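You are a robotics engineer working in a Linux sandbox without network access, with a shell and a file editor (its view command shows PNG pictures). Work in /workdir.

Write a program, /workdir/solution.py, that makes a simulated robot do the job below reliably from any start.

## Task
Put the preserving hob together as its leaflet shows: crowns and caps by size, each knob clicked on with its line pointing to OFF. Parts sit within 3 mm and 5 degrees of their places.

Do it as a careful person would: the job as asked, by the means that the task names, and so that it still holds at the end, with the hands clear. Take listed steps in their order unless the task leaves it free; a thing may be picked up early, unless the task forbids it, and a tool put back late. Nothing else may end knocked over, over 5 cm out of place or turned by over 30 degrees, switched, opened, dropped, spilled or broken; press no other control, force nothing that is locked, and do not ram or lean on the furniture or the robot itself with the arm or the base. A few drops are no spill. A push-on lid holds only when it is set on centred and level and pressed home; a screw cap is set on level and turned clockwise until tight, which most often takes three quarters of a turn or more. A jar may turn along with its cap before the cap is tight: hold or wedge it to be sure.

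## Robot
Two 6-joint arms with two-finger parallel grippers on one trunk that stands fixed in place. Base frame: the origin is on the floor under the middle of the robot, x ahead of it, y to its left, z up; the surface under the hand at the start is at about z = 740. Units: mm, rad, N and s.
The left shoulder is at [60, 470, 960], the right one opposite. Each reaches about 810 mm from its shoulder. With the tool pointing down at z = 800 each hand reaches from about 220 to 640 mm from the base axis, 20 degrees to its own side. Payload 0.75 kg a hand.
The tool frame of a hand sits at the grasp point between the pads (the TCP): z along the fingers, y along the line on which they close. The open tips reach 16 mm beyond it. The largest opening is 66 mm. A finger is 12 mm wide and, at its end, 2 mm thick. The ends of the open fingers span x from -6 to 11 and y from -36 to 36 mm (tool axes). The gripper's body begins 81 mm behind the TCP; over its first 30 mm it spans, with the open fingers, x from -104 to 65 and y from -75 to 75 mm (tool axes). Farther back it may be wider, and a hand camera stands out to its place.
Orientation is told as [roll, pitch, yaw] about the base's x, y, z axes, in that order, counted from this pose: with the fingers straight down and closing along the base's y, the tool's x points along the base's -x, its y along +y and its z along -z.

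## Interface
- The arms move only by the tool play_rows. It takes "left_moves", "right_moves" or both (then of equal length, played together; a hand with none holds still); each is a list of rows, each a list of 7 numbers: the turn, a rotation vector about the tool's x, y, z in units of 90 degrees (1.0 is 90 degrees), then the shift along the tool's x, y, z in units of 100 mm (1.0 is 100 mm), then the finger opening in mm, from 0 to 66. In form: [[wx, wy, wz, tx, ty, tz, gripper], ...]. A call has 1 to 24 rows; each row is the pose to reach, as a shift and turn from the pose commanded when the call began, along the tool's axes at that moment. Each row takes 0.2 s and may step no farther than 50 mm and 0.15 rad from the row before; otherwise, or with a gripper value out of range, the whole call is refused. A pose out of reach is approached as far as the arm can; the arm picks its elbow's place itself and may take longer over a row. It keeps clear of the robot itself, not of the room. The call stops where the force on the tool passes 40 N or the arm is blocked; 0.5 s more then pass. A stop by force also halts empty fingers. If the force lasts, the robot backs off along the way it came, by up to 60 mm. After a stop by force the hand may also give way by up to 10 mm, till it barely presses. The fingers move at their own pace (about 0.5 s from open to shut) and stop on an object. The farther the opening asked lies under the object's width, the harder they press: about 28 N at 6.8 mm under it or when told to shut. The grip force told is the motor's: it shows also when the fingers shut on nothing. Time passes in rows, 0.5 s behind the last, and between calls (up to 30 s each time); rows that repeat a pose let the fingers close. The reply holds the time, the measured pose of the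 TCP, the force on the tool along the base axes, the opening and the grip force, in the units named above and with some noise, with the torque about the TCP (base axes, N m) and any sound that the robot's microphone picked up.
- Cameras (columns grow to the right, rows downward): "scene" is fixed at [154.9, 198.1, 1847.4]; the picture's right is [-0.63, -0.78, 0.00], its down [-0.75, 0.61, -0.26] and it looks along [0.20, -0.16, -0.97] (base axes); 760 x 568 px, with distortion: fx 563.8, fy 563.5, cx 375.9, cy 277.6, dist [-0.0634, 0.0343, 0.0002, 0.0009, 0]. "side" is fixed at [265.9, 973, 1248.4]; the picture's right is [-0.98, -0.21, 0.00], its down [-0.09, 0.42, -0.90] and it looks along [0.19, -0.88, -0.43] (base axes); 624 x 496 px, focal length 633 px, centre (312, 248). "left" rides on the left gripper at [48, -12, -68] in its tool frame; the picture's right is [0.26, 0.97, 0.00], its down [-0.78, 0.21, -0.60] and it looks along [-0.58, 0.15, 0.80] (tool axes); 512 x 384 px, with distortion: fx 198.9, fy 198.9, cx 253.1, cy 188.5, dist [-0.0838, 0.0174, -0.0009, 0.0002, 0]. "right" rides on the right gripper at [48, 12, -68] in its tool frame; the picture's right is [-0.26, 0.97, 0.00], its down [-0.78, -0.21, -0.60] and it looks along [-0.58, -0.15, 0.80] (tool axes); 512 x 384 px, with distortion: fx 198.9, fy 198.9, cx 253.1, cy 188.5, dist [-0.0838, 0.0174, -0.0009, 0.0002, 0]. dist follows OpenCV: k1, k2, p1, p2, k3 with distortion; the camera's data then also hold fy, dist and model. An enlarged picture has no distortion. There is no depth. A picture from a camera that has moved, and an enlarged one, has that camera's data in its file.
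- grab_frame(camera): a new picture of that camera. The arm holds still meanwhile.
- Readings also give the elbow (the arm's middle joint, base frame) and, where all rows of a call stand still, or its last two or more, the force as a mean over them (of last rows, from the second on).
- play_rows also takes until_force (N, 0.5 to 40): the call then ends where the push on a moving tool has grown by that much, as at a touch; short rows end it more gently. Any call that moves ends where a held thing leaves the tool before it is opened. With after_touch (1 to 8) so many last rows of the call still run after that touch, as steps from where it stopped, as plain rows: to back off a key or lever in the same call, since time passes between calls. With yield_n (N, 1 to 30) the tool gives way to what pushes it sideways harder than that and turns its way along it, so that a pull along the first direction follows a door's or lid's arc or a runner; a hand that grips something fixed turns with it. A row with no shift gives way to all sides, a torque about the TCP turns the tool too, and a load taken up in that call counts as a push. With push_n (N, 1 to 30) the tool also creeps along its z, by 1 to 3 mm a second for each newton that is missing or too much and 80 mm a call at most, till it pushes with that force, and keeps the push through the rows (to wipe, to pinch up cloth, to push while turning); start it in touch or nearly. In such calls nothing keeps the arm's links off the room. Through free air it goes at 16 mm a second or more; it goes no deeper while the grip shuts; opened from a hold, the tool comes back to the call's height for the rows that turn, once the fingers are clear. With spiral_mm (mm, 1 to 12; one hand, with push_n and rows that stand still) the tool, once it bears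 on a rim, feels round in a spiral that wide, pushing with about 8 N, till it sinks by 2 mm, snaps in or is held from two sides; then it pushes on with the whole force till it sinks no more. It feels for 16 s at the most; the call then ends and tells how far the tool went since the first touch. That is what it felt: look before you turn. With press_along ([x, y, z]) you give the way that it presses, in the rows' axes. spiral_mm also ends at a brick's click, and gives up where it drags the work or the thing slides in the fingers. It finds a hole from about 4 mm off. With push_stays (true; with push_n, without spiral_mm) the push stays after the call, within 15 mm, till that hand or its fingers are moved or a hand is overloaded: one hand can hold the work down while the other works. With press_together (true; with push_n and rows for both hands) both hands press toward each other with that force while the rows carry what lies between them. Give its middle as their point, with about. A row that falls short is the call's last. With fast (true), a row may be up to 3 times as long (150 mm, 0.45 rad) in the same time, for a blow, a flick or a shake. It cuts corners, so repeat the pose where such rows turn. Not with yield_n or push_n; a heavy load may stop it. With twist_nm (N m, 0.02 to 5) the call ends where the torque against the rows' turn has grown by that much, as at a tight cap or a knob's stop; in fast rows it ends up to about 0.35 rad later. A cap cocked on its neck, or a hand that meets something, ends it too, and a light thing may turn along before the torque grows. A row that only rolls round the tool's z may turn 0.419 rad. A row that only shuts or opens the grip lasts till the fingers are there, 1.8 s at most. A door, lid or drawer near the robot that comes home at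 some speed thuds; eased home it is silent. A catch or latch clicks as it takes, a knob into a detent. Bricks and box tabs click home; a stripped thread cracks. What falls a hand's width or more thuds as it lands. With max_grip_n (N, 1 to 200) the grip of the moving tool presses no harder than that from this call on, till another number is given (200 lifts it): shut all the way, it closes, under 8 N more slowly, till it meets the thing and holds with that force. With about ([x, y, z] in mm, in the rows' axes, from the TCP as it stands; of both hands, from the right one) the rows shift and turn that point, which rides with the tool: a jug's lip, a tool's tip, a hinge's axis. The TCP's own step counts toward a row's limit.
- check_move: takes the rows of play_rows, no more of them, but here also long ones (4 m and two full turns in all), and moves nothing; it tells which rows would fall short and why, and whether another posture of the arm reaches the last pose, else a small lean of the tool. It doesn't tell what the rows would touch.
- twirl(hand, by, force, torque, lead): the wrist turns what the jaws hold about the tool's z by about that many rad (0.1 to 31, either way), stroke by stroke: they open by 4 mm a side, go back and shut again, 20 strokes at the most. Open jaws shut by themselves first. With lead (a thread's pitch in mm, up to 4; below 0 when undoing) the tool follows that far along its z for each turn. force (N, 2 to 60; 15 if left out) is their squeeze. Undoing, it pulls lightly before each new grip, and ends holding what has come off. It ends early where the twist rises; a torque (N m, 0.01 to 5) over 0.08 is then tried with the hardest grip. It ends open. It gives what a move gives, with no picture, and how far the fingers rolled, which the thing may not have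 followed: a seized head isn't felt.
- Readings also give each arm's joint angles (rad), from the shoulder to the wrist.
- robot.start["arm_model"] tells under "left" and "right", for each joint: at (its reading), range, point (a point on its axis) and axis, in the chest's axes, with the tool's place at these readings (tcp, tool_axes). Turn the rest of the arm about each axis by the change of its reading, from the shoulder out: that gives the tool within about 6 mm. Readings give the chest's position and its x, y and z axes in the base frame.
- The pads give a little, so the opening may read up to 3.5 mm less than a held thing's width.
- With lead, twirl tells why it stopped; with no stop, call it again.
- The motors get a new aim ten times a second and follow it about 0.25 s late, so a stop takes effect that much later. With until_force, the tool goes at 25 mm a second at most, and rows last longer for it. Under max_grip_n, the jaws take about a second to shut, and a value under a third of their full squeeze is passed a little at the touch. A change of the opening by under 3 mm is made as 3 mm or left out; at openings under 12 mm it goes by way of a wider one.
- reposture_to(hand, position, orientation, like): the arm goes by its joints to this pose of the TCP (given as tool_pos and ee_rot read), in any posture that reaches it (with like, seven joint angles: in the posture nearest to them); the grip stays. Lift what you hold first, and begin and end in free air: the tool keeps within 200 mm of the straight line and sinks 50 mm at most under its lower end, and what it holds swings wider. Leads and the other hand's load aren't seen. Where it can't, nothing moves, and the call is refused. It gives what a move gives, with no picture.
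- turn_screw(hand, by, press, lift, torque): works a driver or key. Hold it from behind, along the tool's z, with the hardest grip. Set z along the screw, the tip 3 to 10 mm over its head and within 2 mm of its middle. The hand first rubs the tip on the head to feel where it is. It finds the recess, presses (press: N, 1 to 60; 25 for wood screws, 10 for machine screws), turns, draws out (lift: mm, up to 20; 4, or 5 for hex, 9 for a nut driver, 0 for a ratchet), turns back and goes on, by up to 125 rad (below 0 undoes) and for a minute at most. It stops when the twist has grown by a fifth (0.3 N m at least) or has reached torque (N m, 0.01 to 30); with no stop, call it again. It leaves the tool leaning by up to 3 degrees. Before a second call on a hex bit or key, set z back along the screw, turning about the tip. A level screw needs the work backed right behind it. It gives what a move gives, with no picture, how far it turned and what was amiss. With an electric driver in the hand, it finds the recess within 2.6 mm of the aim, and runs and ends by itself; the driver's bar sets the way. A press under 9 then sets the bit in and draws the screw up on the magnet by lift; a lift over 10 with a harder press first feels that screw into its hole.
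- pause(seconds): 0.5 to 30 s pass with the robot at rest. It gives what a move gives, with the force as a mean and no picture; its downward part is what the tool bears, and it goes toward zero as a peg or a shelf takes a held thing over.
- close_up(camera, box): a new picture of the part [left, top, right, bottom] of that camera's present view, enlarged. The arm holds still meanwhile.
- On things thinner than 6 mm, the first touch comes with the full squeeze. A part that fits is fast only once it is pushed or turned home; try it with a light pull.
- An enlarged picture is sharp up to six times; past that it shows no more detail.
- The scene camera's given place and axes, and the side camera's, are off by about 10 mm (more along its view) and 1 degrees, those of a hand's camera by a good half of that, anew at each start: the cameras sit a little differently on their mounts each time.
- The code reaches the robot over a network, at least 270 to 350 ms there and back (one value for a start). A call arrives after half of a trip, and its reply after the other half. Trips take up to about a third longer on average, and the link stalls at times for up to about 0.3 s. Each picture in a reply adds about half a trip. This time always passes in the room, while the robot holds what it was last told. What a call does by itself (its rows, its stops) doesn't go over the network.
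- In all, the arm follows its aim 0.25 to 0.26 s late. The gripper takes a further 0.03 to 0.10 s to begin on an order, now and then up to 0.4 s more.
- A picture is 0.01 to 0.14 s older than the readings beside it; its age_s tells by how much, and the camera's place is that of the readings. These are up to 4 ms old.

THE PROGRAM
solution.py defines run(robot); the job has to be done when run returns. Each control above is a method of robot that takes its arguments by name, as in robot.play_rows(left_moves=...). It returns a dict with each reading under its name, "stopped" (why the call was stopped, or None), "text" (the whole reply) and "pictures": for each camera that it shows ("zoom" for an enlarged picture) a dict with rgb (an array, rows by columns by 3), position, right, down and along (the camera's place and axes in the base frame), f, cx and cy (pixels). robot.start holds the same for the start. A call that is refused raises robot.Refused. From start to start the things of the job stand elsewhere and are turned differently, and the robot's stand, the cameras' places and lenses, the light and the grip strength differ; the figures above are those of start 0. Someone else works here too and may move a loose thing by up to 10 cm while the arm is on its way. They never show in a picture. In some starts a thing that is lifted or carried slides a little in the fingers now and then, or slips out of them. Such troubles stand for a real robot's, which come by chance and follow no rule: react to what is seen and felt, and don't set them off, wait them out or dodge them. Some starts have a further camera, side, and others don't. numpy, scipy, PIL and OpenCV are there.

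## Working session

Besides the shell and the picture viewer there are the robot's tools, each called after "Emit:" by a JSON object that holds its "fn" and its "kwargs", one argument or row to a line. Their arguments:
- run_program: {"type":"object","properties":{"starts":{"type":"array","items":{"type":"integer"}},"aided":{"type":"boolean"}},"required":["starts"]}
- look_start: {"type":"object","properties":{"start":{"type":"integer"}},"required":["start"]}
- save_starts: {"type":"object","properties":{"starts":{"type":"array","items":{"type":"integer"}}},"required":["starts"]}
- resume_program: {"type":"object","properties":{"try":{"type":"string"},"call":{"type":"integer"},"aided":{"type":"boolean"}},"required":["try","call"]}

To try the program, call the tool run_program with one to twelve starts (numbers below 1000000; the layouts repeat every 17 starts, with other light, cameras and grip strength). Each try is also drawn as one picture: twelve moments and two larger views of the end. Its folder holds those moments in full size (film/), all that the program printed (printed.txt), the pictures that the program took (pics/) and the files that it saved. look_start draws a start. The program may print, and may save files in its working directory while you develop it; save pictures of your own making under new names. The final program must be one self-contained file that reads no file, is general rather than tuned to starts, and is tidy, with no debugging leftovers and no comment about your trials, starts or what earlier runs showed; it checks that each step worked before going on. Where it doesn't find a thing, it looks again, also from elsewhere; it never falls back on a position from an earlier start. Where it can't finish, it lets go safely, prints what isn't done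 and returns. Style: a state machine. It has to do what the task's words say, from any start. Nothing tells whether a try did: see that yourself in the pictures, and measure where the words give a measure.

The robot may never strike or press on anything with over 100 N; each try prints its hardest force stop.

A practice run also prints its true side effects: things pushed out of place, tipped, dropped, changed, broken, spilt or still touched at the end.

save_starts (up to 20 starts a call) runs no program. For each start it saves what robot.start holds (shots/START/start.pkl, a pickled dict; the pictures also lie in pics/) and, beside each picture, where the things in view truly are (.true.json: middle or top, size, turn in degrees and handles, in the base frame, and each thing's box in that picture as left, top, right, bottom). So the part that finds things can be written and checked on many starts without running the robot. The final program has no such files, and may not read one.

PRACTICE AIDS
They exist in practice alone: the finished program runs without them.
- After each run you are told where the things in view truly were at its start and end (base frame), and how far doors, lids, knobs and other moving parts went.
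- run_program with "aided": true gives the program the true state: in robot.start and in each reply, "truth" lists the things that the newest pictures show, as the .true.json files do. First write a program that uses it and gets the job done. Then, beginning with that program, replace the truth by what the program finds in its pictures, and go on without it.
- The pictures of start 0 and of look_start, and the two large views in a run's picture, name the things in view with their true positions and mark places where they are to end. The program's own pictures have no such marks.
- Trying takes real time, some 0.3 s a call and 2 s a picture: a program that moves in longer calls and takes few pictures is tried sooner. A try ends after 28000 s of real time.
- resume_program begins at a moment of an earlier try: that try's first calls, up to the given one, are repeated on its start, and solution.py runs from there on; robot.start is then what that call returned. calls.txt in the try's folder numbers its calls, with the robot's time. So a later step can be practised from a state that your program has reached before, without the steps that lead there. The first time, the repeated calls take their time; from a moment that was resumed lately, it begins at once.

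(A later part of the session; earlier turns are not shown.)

```bash
cd /workdir; wc -l src/* dev/*.py; cat dev/build.py; cat dev/dbg.py; cat dev/knobs.py 2>/dev/null
```

```text
   131 src/a_geom.py
   168 src/b_view.py
   153 src/c_things.py
    90 src/d_arm.py
   268 src/e_scene.py
   209 src/f_move.py
   256 src/g_plan.py
    96 src/h_look.py
   404 src/j_job.py
    59 dev/base.py
     4 dev/build.py
    16 dev/cal1.py
    40 dev/cal2.py
    72 dev/dbg.py
   426 dev/e1.py
   660 dev/e2.py
    43 dev/e3.py
    10 dev/fing0.py
    25 dev/fing1.py
    20 dev/fing2.py
    15 dev/fing3.py
    55 dev/fing4.py
    22 dev/fr.py
    73 dev/geo1.py
    22 dev/geo2.py
    52 dev/hobfit0.py
    21 dev/kin.py
     1 dev/knobs.py
    21 dev/lib.py
    13 dev/ov.py
     9 dev/pics.py
    12 dev/replay.py
    11 dev/sheet.py
     4 dev/sub.py
    23 dev/t1.py
    21 dev/t10.py
     7 dev/t11.py
     8 dev/t12.py
    11 dev/t13.py
    14 dev/t14.py
    23 dev/t15.py
     5 dev/t16.py
    27 dev/t2.py
     6 dev/t3.py
    17 dev/t4.py
    10 dev/t5.py
     6 dev/t6.py
    21 dev/t7.py
    14 dev/t8.py
    30 dev/t9.py
    49 dev/vis.py
    11 dev/x1.py
    14 dev/x2.py
  3798 total
import sys,glob
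src=''.join(open(f).read() for f in sorted(glob.glob('/workdir/src/[a-z]_*.py')))
for f in sys.argv[1:]: src+='\n\n'+open('/workdir/dev/'+f).read()
open('/workdir/solution.py','w').write(src)
import pickle as _pk, time as _tm
np.set_printoptions(suppress=True,linewidth=220,precision=1)
_LOG=None
def say(*a):
    print(*a,file=_LOG,flush=True)
def six(T): return twist(T)*[1,1,1,57.3,57.3,57.3]
class _Proxy:
    def __init__(s,r): s._r=r; s.start=r.start; s.Refused=r.Refused; s.n=0; s.clock=0; s.truth=r.start.get('truth'); s.truths=[(0,s.truth)]
    def __getattr__(s,name):
        f=getattr(s._r,name)
        def call(**k):
            r=f(**k); s.n+=1; s.clock=r.get('clock',s.clock)
            for p in (r.get('pictures') or {}).values(): p['index']=s.n+1
            if r.get('truth'): s.truth=r['truth']; s.truths.append((s.n,s.truth))
            if r.get('stopped'): say('    STOP',s.n,name,r['stopped'])
            snd=[l for l in r.get('text','').split('\n') if 'sound' in l.lower() or 'click' in l.lower() or 'thud' in l.lower() or 'hear' in l.lower()]
            if snd: say('    SOUND',s.n,snd)
            if name=='play_rows' and len(k)>1: say('    OPT',{a:b for a,b in k.items() if 'moves' not in a},' | '.join(l for l in r['text'].split('\n') if not l.startswith(('left_','right_','chest','clock')))[:400])
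            return r
        return call
_FITS=[];_MOVES=[];_STATE=[None]
def _record(tag,fit,shape_name,extra=''):
    rec=dict(tag=tag,shape=shape_name,T=fit.T,good=fit.good,n=_R.n,views=[(v.picture['index'],v.T,getattr(v,'hand',None),v.project(carry(fit.T,p)).astype(np.float32)) for v,p,*_ in fit.matches])
    _FITS.append(rec); say(f'    {tag} #{len(_FITS)-1} pic{rec["views"][-1][0]} {shape_name} share {fit.share:.2f} n {fit.count} x {fit.x*[1,1,1,57.3,57.3,57.3]} doubt {fit.doubt*[1,1,1,57.3,57.3,57.3]} {extra}')
_last=[None]
_Fit=Fit
class Fit(_Fit):
    def __init__(s,*a,**k): _Fit.__init__(s,*a,**k); _last[0]=s
def _wrap(name,after):
    f=globals()[name]
    def g(*a,**k):
        r=f(*a,**k); after(r,*a,**k); return r
    globals()[name]=g
_wrap('see_standing',lambda r,arm,kind,*a,**k:_record('stand',r[0],kind.name))
_wrap('see_held',lambda r,arm,kind,held,*a,**k:_record('held',r[1],kind.name,f'w {arm.width()} lean {np.degrees(lean(r[1].T)):.1f}'))
_wrap('see_hob',lambda r,arm,views,hob,*a,**k:_record('hob',_last[0],'hob','' if r is None else six(inv(hob)@r)))
_wrap('calibrate_arm',lambda r,arm,*a:say('    calib',arm.side,r,len(arm.calibration.sightings),six(arm.mount@inv(MOUNTS[arm.side])),np.abs(arm.calibration.values/Calibration.SPREAD).max().round(1)))
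_meas=Job.measure
def _m(s,fit,views):
    r=_meas(s,fit,views); say('    OFF',six(r),_truth(s)); return r
Job.measure=_m
_follow=Arm.follow
def _f(s,path,*a,**k):
    h0=s.hand(); q0=s.angles(s.reading()); r=_follow(s,path,*a,**k); h=s.hand()
    _MOVES.append(dict(n=_R.n,side=s.side,q0=q0,q=s.angles(s.reading()),cmd=s.angles(s.command),want=s.calibration.joints(path[-1:])[0],trend=s.trend.copy(),free=k.get('free',True),w=s.width(),state=_STATE[0],F=s.reply[s.side+'_wrist_force'],joints=s.reply[s.side+'_joint angles']))
    say(f'      mv {_R.n} d {path[-1][:3,3]-h0[:3,3]} miss {np.r_[h[:3,3]-path[-1][:3,3],six(h@inv(path[-1]))[3:]]} F {np.array(s.reply[s.side+"_wrist_force"])} w {s.width()}', (f'h {_JOB.height():.1f} '+_truth(_JOB)[5:]) if _STATE[0][0] in('lower','press') else ''); return r
Arm.follow=_f
_NAMES={'mixer tube':TUBE,'pan support':SUPPORT,'hob knob':KNOB}
for _s,_a,_b in zip(BURNERS,CROWNS,CAPS): _NAMES[_s+' burner crown']=_a; _NAMES[_s+' burner cap']=_b
def _truth(job):
    if not _R.truth or job.move is None: return ''
    hob=[t for t in _R.start['truth'] if t['name']=='preserving hob']
    if not hob: return ''
    c=np.r_[np.array(hob[0]['centre'][:2])+[0,10],TABLE]; m=job.move; l=carry(inv(job.world.hob),[m.target[:3,3]])[0]
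    ts=[t for t in _R.truth if _NAMES.get(t['name']) is m.part.kind]
    if not ts: return 'no truth'
    t=min(ts,key=lambda t:np.linalg.norm(np.array(t['centre'][:2])-c[:2]-l[:2]))
    return f"TRUTH off {np.r_[t['centre'][:2],t['foot_top_z'][0]]-c-l} tilt {t['tilt']} yaw {t['yaw']}"
def run(robot):
    global _LOG,_R,_JOB
    _LOG=open('log.txt','w'); _R=_Proxy(robot); _JOB=job=Job(_R); state=job.start; t0=_tm.time()
    try:
        while state:
            name=state.__name__; m=job.move; _STATE[0]=(name,m and m.part.kind.name,job.held is not None)
            say(f'[{_R.n} {_R.clock:.0f}s {_tm.time()-t0:.0f}r] {name}', f'{m.part.kind.name} {m.side} tilt {np.degrees(lean(m.grasp@DOWN)):.0f} from {m.source[:3,3]} to {m.target[:3,3]} seat {m.seat} cost {m.cost:.1f}' if name=='approach' else '')
            state=state()
            if name=='survey': say('    loose',len([p for p in job.world.parts if p.seat is None]),'seated',len([p for p in job.world.parts if p.seat is not None]))
            if name in('inspect',): say('   ',_truth(job))
            if name=='retreat' and globals().get('STOP_AFTER') and STOP_AFTER(job): break
    finally:
        _pk.dump(dict(fits=_FITS,moves=_MOVES,truths=_R.truths,hob=job.world and job.world.hob),open('dbg.pkl','wb'))
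        print('time',_R.clock,round(_tm.time()-t0),'setbacks',job.setbacks)
STEPS[:]=[[KNOB]]
```

```bash
cd /workdir; cat src/a_geom* src/b_view* src/c_things*
```

```text
from dataclasses import dataclass

import cv2
import numpy as np
from scipy.spatial import ConvexHull
from scipy.spatial.transform import Rotation


# ---------------------------------------------------------------- poses (4 x 4, mm and rad)

def pose(shift=(0, 0, 0), turn=(0, 0, 0)):
    """Pose from a shift and a rotation vector; both may be stacks."""
    shift, turn = np.broadcast_arrays(np.asarray(shift, float), np.asarray(turn, float))
    out = np.tile(np.eye(4), shift.shape[:-1] + (1, 1))
    out[..., :3, :3] = Rotation.from_rotvec(turn.reshape(-1, 3).copy()).as_matrix().reshape(shift.shape + (3,))
    out[..., :3, 3] = shift
    return out


def spin(axis, angle):
    """Turn about x, y or z (axis 0, 1, 2); the angle may be a stack."""
    angle = np.asarray(angle, float)
    out = np.tile(np.eye(4), angle.shape + (1, 1))
    i, j = (axis + 1) % 3, (axis + 2) % 3
    out[..., i, i] = out[..., j, j] = np.cos(angle)
    out[..., j, i] = np.sin(angle)
    out[..., i, j] = -np.sin(angle)
    return out


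def turns(symmetry):
    """So many equal turns about z; a fair number of them for 0."""
    count = symmetry or 24
    return spin(2, np.arange(count) * 2 * np.pi / count)


def inv(T):
    return np.linalg.inv(T)


def carry(T, points):
    """Points of a frame, told in the frame's parent."""
    return np.asarray(points, float) @ np.swapaxes(T[..., :3, :3], -1, -2) + T[..., None, :3, 3]


def twist(T):
    """Shift and rotation vector of a pose, as six numbers."""
    turn = Rotation.from_matrix(T[..., :3, :3].reshape(-1, 3, 3)).as_rotvec()
    return np.concatenate([T[..., :3, 3], turn.reshape(T.shape[:-2] + (3,))], -1)


def wrap(angle, period=2 * np.pi):
    return (angle + period / 2) % period - period / 2


def heading(T):
    return np.arctan2(T[..., 1, 0], T[..., 0, 0])


def lean(T):
    return np.arccos(np.clip(T[..., 2, 2], -1, 1))


def apart(a, b):
    """The level distance between two poses."""
    return np.linalg.norm(a[..., :2, 3] - b[..., :2, 3], axis=-1)


def unit(v):
    return v / (np.linalg.norm(v, axis=-1, keepdims=True) + 1e-12)


UP = np.array([0., 0., 1.])


# ---------------------------------------------------------------- shapes made of convex pieces

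class Piece:
    """A convex solid of one colour, with points spread along its edges."""

    def __init__(self, corners, colour, spacing=2., decal=False, creases=False):
        self.corners = np.asarray(corners, float)
        self.colour, self.decal, self.creases = colour, decal, creases
        hull = ConvexHull(self.corners)
        faces = hull.equations
        self.planes = np.unique(faces.round(5), axis=0)
        self.middle = self.corners.mean(0)
        self.radius = np.linalg.norm(self.corners - self.middle, axis=1).max()
        rows = []
        for i, k in np.ndindex(hull.neighbors.shape):
            j = hull.neighbors[i, k]
            if j > i and faces[i, :3] @ faces[j, :3] < .9999:
                a, b = self.corners[np.delete(hull.simplices[i], k)]
                length = np.linalg.norm(b - a)
                count = max(1, round(length / spacing)) if length > .3 else 0
                rows += [[a + (b - a) * (n + .5) / count, (b - a) / length, faces[i, :3], faces[j, :3]]
                         for n in range(count)]
        self.edges = np.array(rows)

    def meets(self, eye, points, margin=0., reach=np.inf):
        """Which rays from the eye through the points enter the piece within reach times their length."""
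        rays = points - eye
        hit = np.linalg.norm(np.cross(unit(rays), self.middle - eye), axis=1) < self.radius + 2 * max(margin, 0)
        if hit.any():
            rate = rays[hit] @ self.planes[:, :3].T
            at = (margin - self.planes @ np.append(eye, 1)) / np.where(abs(rate) < 1e-9, 1e-9, rate)
            enter, leave = np.where(rate < 0, at, 0).max(1), np.where(rate >= 0, at, np.inf).min(1)
            hit[hit] = (enter < leave) & (enter < np.broadcast_to(reach, hit.shape)[hit])
        return hit


def lathe(profile, x=0., y=0., sides=48):
    """Corners of a turned body from its (radius, height) profile."""
    a = np.arange(sides) * 2 * np.pi / sides
    return np.vstack([np.c_[x + r * np.cos(a), y + r * np.sin(a), np.full(sides, z)] for r, z in profile])


def block(xs, ys, zs):
    return np.array([(x, y, z) for x in xs for y in ys for z in zs], float)


def hides(eye, points, dark, things):
    """Which of the points have one of the (shape, pose) things before them, or are dark with a black one behind."""
    hidden = np.zeros(len(points), bool)
    for shape, T in things:
        back = inv(T)
        own_eye, own_points = carry(back, [eye])[0], carry(back, points)
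        for piece in shape:
            if not piece.decal:
                hidden |= piece.meets(own_eye, own_points, 1., np.where(dark & (piece.colour == 'black'), np.inf, 1.))
    return hidden


# ---------------------------------------------------------------- pictures and edge fitting

def camera_pose(picture):
    u, _, v = np.linalg.svd(np.array([picture['right'], picture['down'], picture['along']], float).T)
    T = pose(picture['position'])
    T[:3, :3] = u @ v
    return T


def likeness(rgb, colour):
    """A value that rises by about 1 from the usual background to the named colour."""
    r, g, b = rgb[..., 0], rgb[..., 1], rgb[..., 2]
    if colour == 'black':
        return -.7 * np.log(rgb.max(-1) + 25)
    if colour == 'white':
        return .7 * np.log(rgb.min(-1) + 40)
    if colour == 'brass':
        return 3 * (g - b) / (r + g + b + 30)
    if colour == 'grey':                                 # brightness and hue: a step of either sign counts
        return 2 * np.log(g + 25) + 3j * np.log((r + 40) / (b + 40))
    redness = 2 * (r - g) / (r + g + 30)
    return redness if colour == 'red' else -redness


class View:
    """A picture with the pose that its camera is believed to have."""

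    def __init__(self, picture, T, blockers=()):
        self.rgb = np.asarray(picture['rgb'], np.float32)
        self.size = np.array(self.rgb.shape[1::-1])
        self.focal = np.array([picture['f'], picture.get('fy', picture['f'])])
        self.centre = np.array([picture['cx'], picture['cy']]) - .5
        self.matrix = np.array([[self.focal[0], 0, self.centre[0]], [0, self.focal[1], self.centre[1]], [0, 0, 1]])
        self.dist = np.array(picture.get('dist', np.zeros(5)), float)
        self.picture, self.T, self.blockers = picture, T, list(blockers)

    def local(self, points):
        return (points - self.T[:3, 3]) @ self.T[:3, :3]

    def project(self, points):
        q = self.local(points)
        depth = np.maximum(q[..., 2], 1e-3)
        x, y = q[..., 0] / depth, q[..., 1] / depth
        if self.dist.any():
            k1, k2, p1, p2, k3 = self.dist
            r = np.minimum(x * x + y * y, 6)
            gain = 1 + r * (k1 + r * (k2 + r * k3))
            x, y = (x * gain + 2 * p1 * x * y + p2 * (r + 2 * x * x),
                    y * gain + 2 * p2 * x * y + p1 * (r + 2 * y * y))
        return np.stack([x, y], -1) * self.focal + self.centre

    def shows(self, points, border=5):
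        px = self.project(points)
        return ((px > border) & (px < self.size - 1 - border)).all(-1) & (self.local(points)[..., 2] > 15)

    def on_plane(self, px, z):
        """Where the rays through these pixels meet the level plane at height z."""
        flat = cv2.undistortPoints(np.array(px, float).reshape(-1, 1, 2), self.matrix, self.dist).reshape(-1, 2)
        rays = np.c_[flat, np.ones(len(flat))] @ self.T[:3, :3].T
        return self.T[:3, 3] + rays * ((z - self.T[2, 3]) / rays[:, 2:])

    def sample(self, px):
        px = np.asarray(px, np.float32)
        return cv2.remap(self.rgb, px[..., 0], px[..., 1], cv2.INTER_LINEAR, borderMode=cv2.BORDER_REPLICATE)

    def scale(self, points):
        """Pixels per millimetre at the points."""
        return self.focal[0] / np.maximum(self.local(points)[..., 2], 15)


def outline(view, shape, T, blockers=()):
    """Visible edge points of a shape: places in its frame, outward normals in the picture, colours."""
    eye = carry(inv(T), [view.T[:3, 3]])[0]
    found, colours = [], []
    for piece in shape:
        point, _, n1, n2 = piece.edges.transpose(1, 0, 2)
        front1, front2 = ((eye - point) * n1).sum(1) > 0, ((eye - point) * n2).sum(1) > 0
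        edges = piece.edges[(front1 != front2) | (piece.creases & front1 & front2 & ((n1 * n2).sum(1) < .3))]
        edges = edges[view.shows(carry(T, edges[:, 0]))] if piece.colour else edges[:0]
        for other in shape:
            if other is not piece and not other.decal and len(edges):
                reach = np.inf if other.colour == piece.colour and not piece.decal else .999
                edges = edges[~other.meets(eye, edges[:, 0], -.02, reach)]
        found.append(edges)
        colours += [piece.colour] * len(edges)
    edges, colours = np.vstack(found), np.array(colours, str)
    clear = ~hides(view.T[:3, 3], carry(T, edges[:, 0]), colours == 'black', view.blockers + list(blockers))
    point, along, n1, n2 = edges[clear].transpose(1, 0, 2)
    px = view.project(carry(T, point))
    tangent = unit(view.project(carry(T, point + .1 * along)) - px)
    normal = np.c_[-tangent[:, 1], tangent[:, 0]]
    outward = view.project(carry(T, point + .1 * unit(n1 + n2))) - px
    return point, normal * np.where((normal * outward).sum(1) < 0, -1, 1)[:, None], colours[clear]


def edge_strength(view, px, normal, colours, reach):
    """How much of an edge of each point's colour lies at the offsets -reach .. reach px along its normal."""
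    steps = np.arange(-reach - 2, reach + 3.)
    side = np.c_[-normal[:, 1], normal[:, 0]]
    rgb = sum(view.sample((px + k * side)[:, None] + steps[:, None] * normal[:, None]) for k in (-1.5, 0, 1.5)) / 3
    strength = np.zeros((len(px), 2 * reach + 1))
    for colour in np.unique(colours):
        f = likeness(rgb[colours == colour], colour)
        drop = (f[:, :-4] + f[:, 1:-3] - f[:, 3:-1] - f[:, 4:]) / 2
        strength[colours == colour] = abs(drop) if colour == 'grey' else drop
    return strength, rgb[:, 2:-2]


def match_edges(view, shape, T, span, blockers=()):
    """For each visible edge point the best edge in the picture within span mm, and whether there is one."""
    point, normal, colours = outline(view, shape, T, blockers)
    if not len(point):
        return point, normal, np.zeros((0, 2)), np.zeros(0, bool)
    px = view.project(carry(T, point))
    limit = np.clip(span * view.scale(carry(T, point)), 2.5, 80)
    reach = int(limit.max()) + 4
    strength, rgb = edge_strength(view, px, normal, colours, reach)
    offsets = np.arange(-reach, reach + 1)
    peak = (strength >= np.roll(strength, 1, 1)) & (strength >= np.roll(strength, -1, 1))
    near = offsets / limit[:, None]
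    merit = np.where(peak & (abs(near) <= 1), np.tanh(2 * strength) * np.exp(-.7 * near ** 2), -1)
    best = np.clip(merit.argmax(1), 3, 2 * reach - 3)
    rows = np.arange(len(best))
    found = (merit[rows, best] > 0) & (strength[rows, best] > .12)
    window = rgb[rows[:, None], best[:, None] + np.arange(-3, 4)]
    change = window[:, -1] - window[:, 0]
    part = ((window - window[:, :1]) * change[:, None]).sum(2) / ((change ** 2).sum(1, keepdims=True) + 1e-6)
    shift = offsets[best] + np.clip(3.5 - part.clip(0, 1).sum(1), -1.5, 1.5)
    return point, normal, px + normal * shift[:, None], found


class Fit:
    """The pose of a shape that best explains the edges in some views.

    The spread gives the standard deviation of the first guess along and about the axes of the
    pivot frame. `info` is the information of the pictures alone in that frame, and `share` the
    part of the expected edge points that were found in their place."""

    def __init__(self, views, shape, guess, spread, spans, pivot=None, blockers=(), begin=None):
        pivot = guess if pivot is None else pivot
        place = lambda x: pivot @ pose(x[..., :3], x[..., 3:]) @ inv(pivot) @ guess
        prior = np.diag(1 / np.maximum(spread, 1e-6) ** 2)
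        x = np.zeros(6) if begin is None else twist(inv(pivot) @ begin @ inv(guess) @ pivot)
        nudge = np.vstack([np.zeros(6), np.eye(6) * 1e-5])
        for span in spans:
            matches = [(view, *match_edges(view, shape, place(x), span, blockers)) for view in views]
            soft = np.concatenate([np.maximum(span / 4 * view.scale(carry(place(x), point)), .6)
                                   for view, point, *_ in matches])
            found = np.concatenate([m[4] for m in matches])
            for _ in range(4):
                poses = place(x + nudge)
                miss = np.hstack([((view.project(carry(poses, point)) - px) * normal).sum(-1)
                                  for view, point, normal, px, _ in matches])
                slope = (miss[1:] - miss[0]) / 1e-5
                weight = found / (1 + (miss[0] / soft) ** 2) ** 2 / (2 * soft) ** 2
                self.info = slope * weight @ slope.T
                x = x - np.linalg.solve(self.info + prior, slope * weight @ miss[0] + prior @ x)
        self.T, self.x, self.matches = place(x), x, matches
        self.good = found & (abs(miss[0]) < 2 * soft)
        self.count = int(self.good.sum())
        self.share = self.count / max(len(found), 20)
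        self.points = np.vstack([m[1] for m in matches])[self.good]
        self.doubt = np.sqrt(np.diag(np.linalg.inv(self.info + prior)))

    def merit(self):
        return self.count * self.share ** 2


# ---------------------------------------------------------------- the hob, its parts and the hand

TABLE = 740.
DECK, PLATE = 42., 47.                                   # heights of the hob's top and plates over the table
BURNERS = {'large': (125., 29.), 'small': (0., 21.), 'medium': (-125., 25.)}    # y on the hob, crown radius
BURNER_X, STEM_X = 30., -66.
SLANTS = (0, 8, 16, 23, 29, 35, 40, 45, 50)              # tilts of the hand on an upright part, in degrees
TILTS = (*SLANTS, 70, 90, 110, 130, 135, 140, -8, -16, -23, -29, -35, -45, -135)


def prism(x=0., y=0., half=(0., 0.), radius=0., top=0.):
    """An obstacle: a rounded upright block, solid down to the table."""
    return x, y, *half, radius, top


@dataclass(eq=False)
class Grip:
    """A place on a part where the fingers may hold it."""
    point: tuple            # midway between the two contacts
    width: float
    price: float = 0.       # how much worse it is than the best grip
    final: bool = True      # whether it will do for putting the part on its seat
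    yaws: tuple = (0,)      # how the hand may face about the part's axis, in degrees
    tilts: tuple = TILTS    # and how it may be tilted from that axis


@dataclass(eq=False)
class Kind:
    """What is known about one sort of part. Its frame is at the middle of its foot."""
    name: str
    shape: list
    prisms: list
    radius: float
    height: float
    symmetry: int           # how many turns about z look alike; 0 for a round part
    least_share: float      # of its edges must be found from above for it to count as seen
    grips: list
    seats: list             # its places, in the hob's frame
    depth: float            # how far it sinks from first meeting its seat
    let_go: float           # how far above its seat the fingers may open


def tube_kind():
    shape = [Piece(lathe([(7.5, 0), (9, 1.5), (9, 24)]), 'brass', 1.),
             Piece(lathe([(10.5, 24), (10.5, 41), (8.5, 43)]), 'brass', 1.),
             Piece(lathe([(5.25, 43), (5.25, 43.01)], sides=24), 'black', decal=True)]
    return Kind('mixer tube', shape, [prism(radius=10.5, top=43)], radius=10.5, height=43, symmetry=0,
                least_share=.3, grips=[Grip((0, 0, 33), 21), Grip((0, 0, 39), 21, price=2)], depth=25, let_go=11,
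                seats=[(BURNER_X, y, PLATE - 25) for y, _ in BURNERS.values()])


def crown_kind(size):
    y, r = BURNERS[size]
    shape = [Piece(lathe([(r - 6.5, 0), (r - 5.5, 1), (r - 5.5, 7)]), None),
             Piece(lathe([(r, 7), (r, 25)]), 'grey', creases=True),
             Piece(lathe([(12.5, 25), (12.5, 25.01)]), 'grey', decal=True)]
    return Kind(size + ' crown', shape, [prism(radius=r, top=25)], radius=r, height=25, symmetry=0,
                least_share=.55, grips=[Grip((0, 0, 16.5), 2 * r)], depth=17, let_go=0,
                seats=[(BURNER_X, y, PLATE + 1)])


def cap_kind(size):
    y, r = BURNERS[size][0], BURNERS[size][1] + 1
    shape = [Piece(lathe([(9.5, 0), (10.5, 1), (10.5, 6)]), 'black'),
             Piece(lathe([(r, 6), (r, 13), (.7 * r, 14.4), (.35 * r, 15.2), (1, 15.5)]), 'black')]
    grips = [Grip((0, 0, 9.5), 2 * r), Grip((0, 0, 7.5), 2 * r, price=2, final=False, tilts=(130, 135, 140))]
    return Kind(size + ' cap', shape, [prism(radius=r, top=15.5)], radius=r, height=15.5, symmetry=0,
                least_share=.65, grips=grips, depth=6, let_go=0, seats=[(BURNER_X, y, PLATE + 20)])


def support_kind():
    side = [block((48.2, 55), (-55, 55), (0, 8.3)), block((48.4, 54.5), (-3.3, 3.3), (8.3, 50.9)),
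            block((18.3, 54.5), (-3.3, 3.3), (43.9, 50.9))]
    shape = [Piece(carry(spin(2, k * np.pi / 2), corners), 'black', 3.) for k in range(4) for corners in side]
    prisms = [p for s in (1, -1) for p in (
        prism(s * 36.5, 0, (18.5, 3.5), top=52), prism(0, s * 36.5, (3.5, 18.5), top=52),
        prism(s * 51.5, 0, (3.5, 55), top=8), prism(0, s * 51.5, (55, 3.5), top=8))]
    return Kind('pan support', shape, prisms, radius=78, height=52, symmetry=4,
                least_share=.65, grips=[Grip((-28, 0, 46.5), 7, tilts=SLANTS)], depth=5, let_go=0,
                seats=[(BURNER_X, y, DECK) for y, _ in BURNERS.values()])


def knob_kind():
    ridge = np.vstack([block((-17, 17), (-4, 4), (13, 25)), block((-15, 15), (-6, 6), (13, 25)),
                       block((-15, 15), (-4, 4), (27,))])
    shape = [Piece(lathe([(18, 0), (18, 13.5)]), 'black'), Piece(ridge, 'black'),
             Piece(block((3.5, 15.5), (-1.25, 1.25), (27, 27.01)), 'white', .7, decal=True)]
    grips = [Grip((0, 0, 21), 12, yaws=(0, 180), tilts=tuple(tilt for tilt in TILTS if abs(tilt) <= 35)),
             Grip((0, 0, 8), 36, price=3, final=False, yaws=tuple(range(0, 360, 30)), tilts=(45, 90, 135))]
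    return Kind('knob', shape, [prism(radius=18, top=13.5), prism(half=(17, 6), top=27)], radius=18, height=27,
                symmetry=1, least_share=.65, grips=grips, depth=12, let_go=1.5,
                seats=[(STEM_X, y, DECK + .3) for y, _ in BURNERS.values()])


TUBE, SUPPORT, KNOB = tube_kind(), support_kind(), knob_kind()
CROWNS, CAPS = [crown_kind(size) for size in BURNERS], [cap_kind(size) for size in BURNERS]
STEPS = [[TUBE], CROWNS, CAPS, [SUPPORT], [KNOB]]        # in the leaflet's order
KINDS = [kind for step in STEPS for kind in step]


def hob_model():
    shape = [Piece(block((-100, 100), (-195, 195), (8, DECK)), 'red', 6.)]
    prisms = [prism(half=(100, 195), top=DECK), prism(0, -205, (100, 10), top=30)]
    for y, r in BURNERS.values():
        plate = (BURNER_X - 47, BURNER_X + 47), (y - 47, y + 47)
        shape += [
            Piece(block(*plate, (PLATE - .01, PLATE)), 'steel', 4., True),
            Piece(block(*plate, (DECK, PLATE - .05)), None, 50.),
            Piece(block((-45, -39), (y - 1.2, y + 1.2), (DECK, DECK + .01)), 'white', 1.5, True),
            Piece(lathe([(3, DECK), (3, DECK + 11), (2, DECK + 12)], STEM_X, y, 16), 'brass', 1.5),
            Piece(lathe([(r + 2, PLATE), (r + 2, PLATE + 8)], BURNER_X, y, 16), None, 50.),
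            Piece(lathe([(2.5, PLATE), (2.5, PLATE + 20)], BURNER_X + 27, y - 26, 6), None, 50.)]
        prisms += [prism(BURNER_X, y, (47, 47), top=PLATE), prism(BURNER_X, y, radius=r + 2, top=PLATE + 8),
                   prism(BURNER_X + 27, y - 26, radius=2.5, top=PLATE + 20), prism(STEM_X, y, radius=3, top=DECK + 12)]
    return shape, prisms


HOB, HOB_PRISMS = hob_model()
LEAFLET = [Piece(carry(spin(1, .61), block((0, .5), (-213, 213), (0, 297))), 'white', 8.)]     # it leans back
LEAFLET_PRISMS = [prism(97 + k * 20, 0, (100, 218), top=30 + k * 29) for k in range(9)]

# The hand's frame has the tool's axes and lies midway between the fingertips.
TIPS = pose((2.5, 0, 16))
MOUNTS = {'left': inv(TIPS) @ pose((47.7, -12.8, -67.8), (-.5435, -.419, 1.2638)),
          'right': inv(TIPS) @ pose((47.7, 12.8, -67.8), (-.448, -.582, 1.7592))}


def finger_corners(back):
    """Cross-section of the +y finger at a distance behind its tip, with the hand shut."""
    inner, outer = 4.95 + .368 * back, 4.95 + .193 * back
    return np.vstack([block((-inner, inner), (.102 * back,), (-back,)),
                      block((-outer, outer), (1.8 + .446 * back,), (-back,))])


FINGER_ENDS = [Piece(np.vstack([finger_corners(0), finger_corners(30)]) * (1, s, 1), 'black', 1.) for s in (1, -1)]
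FINGER_ROOTS = [Piece(np.vstack([finger_corners(30), finger_corners(72) + (1, 0, 0)]) * (1, s, 1), 'black', 50.)
                for s in (1, -1)]


def fingers_at(T, opening):
    """The fingers as things that block the view."""
    return [([end, root], T @ pose((0, s * opening / 2, 0)))
            for end, root, s in zip(FINGER_ENDS, FINGER_ROOTS, (1, -1))]


def finger_shape(opening):
    """The ends of both fingers, with only the edges that show against the background."""
    shape = [Piece(end.corners + (0, s * opening / 2, 0), 'black', 1.) for end, s in zip(FINGER_ENDS, (1, -1))]
    for piece in shape:
        piece.edges = piece.edges[piece.edges[:, 0, 2] > -29.5]
    return shape
```

```bash
cd /workdir; cat src/d_arm* src/e_scene*
```

```text
# ---------------------------------------------------------------- arm kinematics and calibration

SHOULDERS = {'left': np.array([60., 470., 960.]), 'right': np.array([60., -470., 960.])}
UPPER_ARM, FOREARM, WRIST = 305.9, 299.5, 199.7
DOWN = np.diag([-1., 1., -1., 1.])                       # the tool with zero roll, pitch and yaw
FLANGE = pose((WRIST, 0, 0)) @ spin(1, np.pi / 2)


def forward(q):
    """Tool pose from the shoulder for the joint angles (waist, shoulder, elbow, roll, pitch, roll)."""
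    q = np.moveaxis(q, -1, 0)
    return (spin(2, q[0]) @ spin(1, q[1]) @ pose((UPPER_ARM, 0, 0)) @ spin(1, q[2]) @ pose((FOREARM, 0, 0))
            @ spin(0, q[3]) @ spin(1, q[4]) @ spin(0, q[5]) @ FLANGE)


def backward(T):
    """Elbow-up joint angles for a tool pose from the shoulder; out of reach the elbow angle is zero."""
    wrist = T @ inv(FLANGE)
    x, y, z = np.moveaxis(wrist[..., :3, 3], -1, 0)
    waist = np.arctan2(y, x)
    elbow = np.arccos(np.clip((x * x + y * y + z * z - UPPER_ARM ** 2 - FOREARM ** 2) / (2 * UPPER_ARM * FOREARM), -1, 1))
    shoulder = -np.arctan2(z, np.hypot(x, y)) - np.arctan2(FOREARM * np.sin(elbow), UPPER_ARM + FOREARM * np.cos(elbow))
    m = spin(1, -shoulder - elbow) @ spin(2, -waist) @ wrist
    return np.stack([waist, shoulder, elbow, np.arctan2(m[..., 1, 0], -m[..., 2, 0]),
                     np.arccos(np.clip(m[..., 0, 0], -1, 1)), np.arctan2(m[..., 0, 1], m[..., 0, 2])], -1)


class Calibration:
    """How the hand's true pose follows from the joint angles that the motors tell.

    The unknowns are the shoulder's pose, a slack at the hand, and for each joint an offset and a
    gain, with a sag under gravity at the shoulder and elbow."""

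    SPREAD = np.r_[[15] * 2, 8, [.01] * 2, .025, [1.5] * 3, [.01] * 3, [.03] * 3, [.04] * 3, [.015] * 6, [.03] * 2]
    TYPICAL = np.array([0, -.8, 1.1, 0, 1.2, 0])

    def __init__(self, side):
        self.shoulder = pose(SHOULDERS[side])
        self.values = np.zeros(len(self.SPREAD))
        self.sightings = []

    def joint_error(self, q, v):
        error = v[12:18] + v[18:24] * (q - self.TYPICAL)
        error[..., 1] += v[24] * (np.cos(q[..., 1]) - np.cos(self.TYPICAL[1]))
        error[..., 2] += v[25] * (np.cos(q[..., 1] + q[..., 2]) - 1)
        return error

    def ends(self, v):
        return self.shoulder @ pose(v[:3], v[3:6]), TIPS @ pose(v[6:9], v[9:12])

    def hand(self, q, v=None):
        v = self.values if v is None else v
        base, tips = self.ends(v)
        return base @ forward(q + self.joint_error(q, v)) @ tips

    def joints(self, hand):
        base, tips = self.ends(self.values)
        q = true = backward(inv(base) @ hand @ inv(tips))
        for _ in range(3):
            q = true - self.joint_error(q, self.values)
        q[..., 2] *= true[..., 2] > 0
        return q

    def learn(self, q, hand, info):
        """Take in that the hand was seen at a pose, with that information in its own frame."""
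        slop = np.diag(np.r_[[.5] * 3, [.003] * 3] ** 2)
        cover = np.linalg.inv(info + np.diag(np.r_[[1e-4] * 3, [1.] * 3])) + slop
        self.sightings.append((q, inv(hand), np.linalg.cholesky(np.linalg.inv(cover)).T))
        qs, backs, roots = map(np.array, zip(*self.sightings))
        misses = lambda v: (roots @ twist(backs @ self.hand(qs, v))[..., None])[..., 0]
        for _ in range(3):
            miss = misses(self.values)
            weight = np.repeat(1 / np.sqrt(1 + (miss ** 2).sum(1) / 30), 6)
            slope = np.array([(misses(self.values + step) - miss).ravel() * 1e3 * weight
                              for step in np.diag(self.SPREAD) * 1e-3])
            self.values -= self.SPREAD * np.linalg.solve(
                slope @ slope.T + np.eye(len(slope)), slope @ (miss.ravel() * weight) + self.values / self.SPREAD)


def fit_mount(pictures, side, opening):
    """The hand camera's pose on the hand, from the fingers in its pictures, and how well they fit."""
    views, shape = [View(picture, MOUNTS[side]) for picture in pictures], finger_shape(opening)
    spread = np.r_[[7] * 3, [.01] * 3]
    fits = [Fit(views, shape, np.eye(4), spread, (12, 8, 4, 2, 1, .6), MOUNTS[side],
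                begin=pose(MOUNTS[side][:3, :3] @ (dx, dy, 0)))
            for dx, dy in ((0, 0), (9, 0), (-9, 0), (0, 9), (0, -9))]
    best = max(fits, key=lambda fit: fit.count)
    return inv(best.T) @ MOUNTS[side], best.share


# ---------------------------------------------------------------- the scene camera

WORK_AREA = np.array([(215., -580.), (860., 670.)])      # corners of the part of the table that is searched
MAP_SCALE = 1.4                                          # pixels per mm of the view from straight above


def zoom_box(picture, centre, factor):
    """The box about a pixel that enlarges the picture by a factor."""
    size = np.array(picture['rgb'].shape[1::-1])
    half = size / factor / 2
    centre = np.clip(centre, half, size - half)
    return [int(v) for v in np.r_[centre - half, centre + half].round()]


def level(T, z):
    """The pose set upright at a height."""
    return pose((*T[:2, 3], z), (0, 0, heading(T)))


def rough_hob(view):
    """The hob's pose from the red patch of its size, or None."""
    red = cv2.morphologyEx((likeness(view.rgb, 'red') > .45).astype(np.uint8), cv2.MORPH_OPEN, np.ones((3, 3)))
    best, least = None, 90.
    for contour in cv2.findContours(red, cv2.RETR_EXTERNAL, cv2.CHAIN_APPROX_NONE)[0]:
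        if len(contour) > 100:
            rim = view.on_plane(contour[:, 0], TABLE + .7 * DECK)[:, :2]
            centre, size, angle = cv2.minAreaRect(rim.astype(np.float32))
            misfit = abs(min(size) - 205) + abs(max(size) - 395)
            if misfit < least and (WORK_AREA[0] < centre).all() and (centre < WORK_AREA[1]).all():
                yaw = wrap(np.radians(angle + 90 * (size[0] > size[1])), np.pi)
                best, least = pose((*centre, TABLE), (0, 0, yaw)), misfit
    return best


def from_above(views):
    """Join enlarged views of one camera into a picture that looks straight down on the work area."""
    eye = views[0].T[:3, 3]
    T = pose(eye)
    T[:3, :3] = [[0, -1, 0], [-1, 0, 0], [0, 0, -1]]
    width, height = ((WORK_AREA[1] - WORK_AREA[0])[::-1] * MAP_SCALE).astype(int)
    cy, cx = (WORK_AREA[1] - eye[:2]) * MAP_SCALE + .5
    rgb = np.full((height, width, 3), 128)
    top = View({'rgb': rgb, 'f': MAP_SCALE * (eye[2] - TABLE), 'cx': cx, 'cy': cy}, T, views[0].blockers)
    for view in views:
        warp = top.matrix @ T[:3, :3].T @ view.T[:3, :3] @ inv(view.matrix) @ [[1, 0, 2], [0, 1, 2], [0, 0, 1]]
        cv2.warpPerspective(view.rgb[2:-2, 2:-2], warp, (width, height), top.rgb, borderMode=cv2.BORDER_TRANSPARENT)
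    return top


def table_front(top, hob):
    """How far in front of the hob's middle the table ends."""
    xs = -np.arange(140., 400.)
    points = carry(hob, block(xs, np.arange(-200., 200., 4.), (0,))).reshape(len(xs), -1, 3)
    rgb = np.log(top.sample(top.project(points)) + 10)
    step = np.median(np.linalg.norm(rgb[3:] - rgb[:-3], axis=2), axis=1)
    ends = (step > .3) | ~top.shows(points[3:]).all(1)
    return -xs[ends.argmax() if ends.any() else -1]


def find_leaflet(top, hob):
    """The pose of the leaflet's foot, behind the hob."""
    fits = [Fit([top], LEAFLET, hob @ pose((x, y, 0), (0, 0, yaw)), np.r_[40, 40, 0, 0, 0, .15], (40, 25, 12, 6, 3))
            for x in (150, 200) for y in (-100, -50, 0, 50, 100) for yaw in (-.13, .13)]
    return max(fits, key=lambda fit: fit.count).T


def flat_marks(kind):
    """Edges that look the same from anywhere above: their colour, height, and points and normals for each turn."""
    a = np.arange(24) * np.pi / 12
    ring = np.c_[np.cos(a), np.sin(a)]
    if kind is SUPPORT:
        side = np.array([(x, y, nx, 0) for x, nx in ((55.5, 1), (47.3, -1)) for y in (-40, -27, -14, 14, 27, 40)])
        turns = np.arange(20) * np.pi / 40
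        frames = [spin(2, turn + np.arange(4) * np.pi / 2)[:, :2, :2].transpose(0, 2, 1) for turn in turns]
        return 'black', 4, [(t, np.vstack(side[:, :2] @ f), np.vstack(side[:, 2:] @ f)) for t, f in zip(turns, frames)]
    if kind in CROWNS:
        return 'grey', 25, [(0, np.vstack([ring * kind.radius, ring * 12]), np.vstack([ring, ring]))]
    return ('brass', 34, [(0, ring * 10.5, ring)]) if kind is TUBE else ('black', 9, [(0, ring * kind.radius, ring)])


def slopes(rgb, colour):
    """The gradient of the likeness to a colour, cut off at length 1."""
    gy, gx = np.gradient(likeness(cv2.GaussianBlur(rgb, (0, 0), .7), colour))
    return np.array([gx, gy]) / (np.hypot(abs(gx), abs(gy)) + .05)


def shrunk(view, factor):
    return cv2.resize(view.rgb, None, fx=1 / factor, fy=1 / factor, interpolation=cv2.INTER_AREA)


def candidates(top, kind, count):
    """The most likely poses of a kind of part that stands on the table."""
    colour, height, hypotheses = flat_marks(kind)
    small = shrunk(top, 2)
    gx, gy = np.pad(slopes(small, colour), ((0, 0), (70, 70), (70, 70)))
    scale = top.scale((TABLE + height) * UP) / 2
    scores = np.zeros((len(hypotheses), *small.shape[:2]), np.float32)
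    for score, (_, points, normals) in zip(scores, hypotheses):
        for (row, column), (nx, ny) in zip((70 - points * scale).round().astype(int), normals):
            window = np.s_[row:row + small.shape[0], column:column + small.shape[1]]
            drop = gy[window] * np.float32(nx) + gx[window] * np.float32(ny)
            score += abs(drop) if colour == 'grey' else drop
    best = scores.max(0) / len(hypotheses[0][1])
    rows, columns = np.nonzero((best >= cv2.dilate(best, np.ones((11, 11)))) & (best > .22))
    order = np.argsort(-best[rows, columns])[:count]
    return [pose((*top.on_plane((2 * column + .5, 2 * row + .5), TABLE + height)[0, :2], TABLE),
                 (0, 0, hypotheses[scores[:, row, column].argmax()][0]))
            for row, column in zip(rows[order], columns[order])]


def knob_turn(view, T, count):
    """Of so many turns of the knob's pose, the one whose line lies on the brightest stripe of its top."""
    turned = T @ turns(count)
    stripe = block((6, 8, 10, 12, 14), (0,), (KNOB.height,))
    return turned[view.sample(view.project(carry(turned, stripe))).min(2).mean(1).argmax()]


def looks_right(view, kind, T):
    """Whether the picture has the colours that a loose part of this kind would give it."""
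    def ring(radius, z):
        return view.sample(view.project(carry(T, lathe([(radius, z)], sides=16)))[None])[0]

    def light(radius, z):
        return np.median(ring(radius, z).max(1))

    def brass(radius, z):
        return np.median(likeness(ring(radius, z), 'brass'))

    around = np.percentile(ring(kind.radius + 14, 9).max(1), 70)
    if kind is TUBE:
        return brass(7.5, 43) > brass(25, 43) + .1 and light(2.5, 43) < .7 * light(7.5, 43)
    if kind in CROWNS:
        return light(6, 25) < .8 * light(17, 25) and light(17, 25) > .55 * around
    return kind is SUPPORT or light(.75 * kind.radius, 13.5) < .68 * around


def fit_standing(view, kind, guess, things):
    """Fit a part that stands level near the guess."""
    spread = np.r_[4, 4, 0, 0, 0, .1 * bool(kind.symmetry)]
    if kind is KNOB:
        guess = knob_turn(view, Fit([view], kind.shape[:1], guess, spread * (1, 1, 1, 1, 1, 0), (4, 2)).T, 72)
    return Fit([view], kind.shape, guess, spread, (5 if kind is TUBE else 3, 2, 2), blockers=things)


def standing_parts(top, world):
    """Parts of the missing kinds that stand on the table, the surest first."""
    found = []
    for kind in world.missing():
        for guess in candidates(top, kind, 12):
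            if not world.over_hob(guess):
                fit = fit_standing(top, kind, guess, [(HOB, world.hob)])
                if fit.share > kind.least_share and looks_right(top, kind, fit.T):
                    found.append((fit.share, Part(kind, fit.T)))
    return [part for _, part in sorted(found, key=lambda entry: -entry[0])]


def stands_there(top, part, world):
    """Whether the picture shows the part as it is believed to stand."""
    fit = fit_standing(top, part.kind, part.T, world.blockers(part.T, part))
    turned = abs(heading(inv(part.T) @ fit.T))
    return fit.share > part.kind.least_share and apart(fit.T, part.T) < 3 and turned < .09


def attitudes(kind):
    """The ways in which a part may have come to lie."""
    leans = (0, 14, 28) if kind is SUPPORT else (0, 20, 90, 132, 180) if kind is KNOB else (0, 20, 90, 180)
    twists = np.arange(0, 90, 15) if kind is SUPPORT else np.arange(0, 360, 45) if kind is KNOB else [0]
    return [spin(2, np.radians(way)) @ spin(1, np.radians(angle)) @ spin(2, np.radians(turn))
            for angle in leans for turn in twists
            for way in (range(0, 360, 20 if angle == 90 and not kind.symmetry else 45) if angle % 180 else [0])]


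def find_fallen(view, kind, px, reach, world, without=None):
    """The best fit of a part that lies in any way within `reach` mm of what the view shows at a pixel."""
    floor = world.floor(view.on_plane(px, TABLE + DECK)[0], without)
    middle = view.on_plane(px, floor + kind.height / 2)[0]
    things, factor = world.blockers(pose(middle), without), max(1., 1.5 * view.scale(middle))
    small = shrunk(view, factor)
    slope = {piece.colour: slopes(small, piece.colour) for piece in kind.shape if piece.colour}
    steps = np.arange(-reach, reach + 1, 1.5)
    shifts = block(steps, steps, (0,)) @ view.T[:3, :3].T
    guesses = []
    for z in {floor, min(floor, TABLE + DECK)}:
        for T in attitudes(kind):
            points = carry(T, part_points(kind))
            centre = (points.max(0) + points.min(0)) / 2
            height = z + centre[2] - points[:, 2].min()
            place = view.on_plane(px, height)[0]
            T = pose(place - centre) @ T
            point, normal, colours = outline(view, kind.shape, T)
            moved = view.project(place + shifts) - px
            score = np.zeros(len(shifts))
            some = slice(None, None, len(point) // 50 + 1)
            for at, (nx, ny), colour in zip(view.project(carry(T, point[some])), normal[some], colours[some]):
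                column, row = np.clip((at + moved + .5) / factor, 0, np.array(small.shape[1::-1]) - 1).astype(int).T
                drop = -nx * slope[colour][0, row, column] - ny * slope[colour][1, row, column]
                score += abs(drop) if colour == 'grey' else drop
            shift = view.on_plane(px + moved[score.argmax()], height)[0] - place
            guesses.append((score.max() / max(len(point[some]), 20), pose(shift) @ T))
    guesses.sort(key=lambda guess: -guess[0])
    spread = np.r_[[5] * 3, .15, .15, .2 * bool(kind.symmetry)]
    fits = [Fit([view], kind.shape, T, spread, (4, 2.5, 1.5, 1), blockers=things) for _, T in guesses[:10]]
    return max(fits, key=Fit.merit)


def fallen_parts(top, before, world):
    """Parts of the missing kinds that lie where the picture has changed, the surest first."""
    now, then = (np.log(cv2.GaussianBlur(view.rgb, (0, 0), 2) + 20) for view in (top, before))
    change = now - then - np.median(now - then, axis=(0, 1))
    changed = cv2.morphologyEx((abs(change).max(2) > .15).astype(np.uint8), cv2.MORPH_CLOSE, np.ones((9, 9)))
    _, _, boxes, _ = cv2.connectedComponentsWithStats(changed)
    near = cv2.dilate(changed, np.ones((9, 9)))
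    found = []
    for left, upper, width, height, area in sorted(boxes[1:], key=lambda box: -box[4])[:8]:
        for kind in world.missing() if area > 150 * MAP_SCALE ** 2 else ():
            reach = np.clip(max(width, height) / MAP_SCALE / 2 - kind.radius / 2, 10, 70)
            fit = find_fallen(top, kind, np.array([left + width / 2, upper + height / 2]), reach, world)
            column, row = np.clip(top.project(carry(fit.T, fit.points)), 0, top.size - 1).astype(int).T
            if fit.share > .5 and near[row, column].mean() > .6:
                found.append((fit.merit(), Part(kind, fit.T)))
    return [part for _, part in sorted(found, key=lambda entry: -entry[0])]


class SceneCamera:
    """The fixed camera, set right against the hob."""

    def __init__(self, robot):
        self.robot = robot
        self.T = camera_pose(robot.start['pictures']['scene'])

    def whole(self):
        self.frame = self.robot.grab_frame(camera='scene')['pictures']['scene']
        return View(self.frame, self.T)

    def enlarged(self, px, factor):
        reply = self.robot.close_up(camera='scene', box=zoom_box(self.frame, px, factor))
        return View(reply['pictures']['zoom'], self.T)

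    def near(self, point, factor):
        return self.enlarged(View(self.frame, self.T).project(np.asarray(point)), factor)

    def calibrate(self):
        """Find the hob and correct the camera's pose so that the hob stands on the table. None if not seen."""
        whole = self.whole()
        guess = rough_hob(whole)
        if guess is None:
            return None
        spread = np.r_[25, 25, 35, [.025] * 3]
        fit = Fit([whole], HOB, guess, spread, (25, 15, 8, 4, 2), self.T)
        views = [self.near(point, 4) for point in carry(fit.T, [(0, -110, DECK), (0, 110, DECK)])]
        fit = Fit(views, HOB, guess, spread, (5, 3, 1.5, .8, .5), self.T, begin=fit.T)
        if fit.share < .5:
            return None
        hob = level(fit.T, TABLE)
        self.T = hob @ inv(fit.T) @ self.T
        return hob

    def overview(self):
        """A sharp picture of the work area from straight above."""
        whole = self.whole()
        xs, ys = (np.linspace(low + 20, high - 60, 25) for low, high in WORK_AREA.T)
        px = whole.project(block(xs, ys, (TABLE,)))
        px = px[((px > 0) & (px < whole.size)).all(1)]
        step = whole.size / 3 - 8
        cells = np.unique(((px - px.min(0)) // step), axis=0)
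        return from_above([self.enlarged(px.min(0) + (cell + .5) * step, 3) for cell in cells])
```

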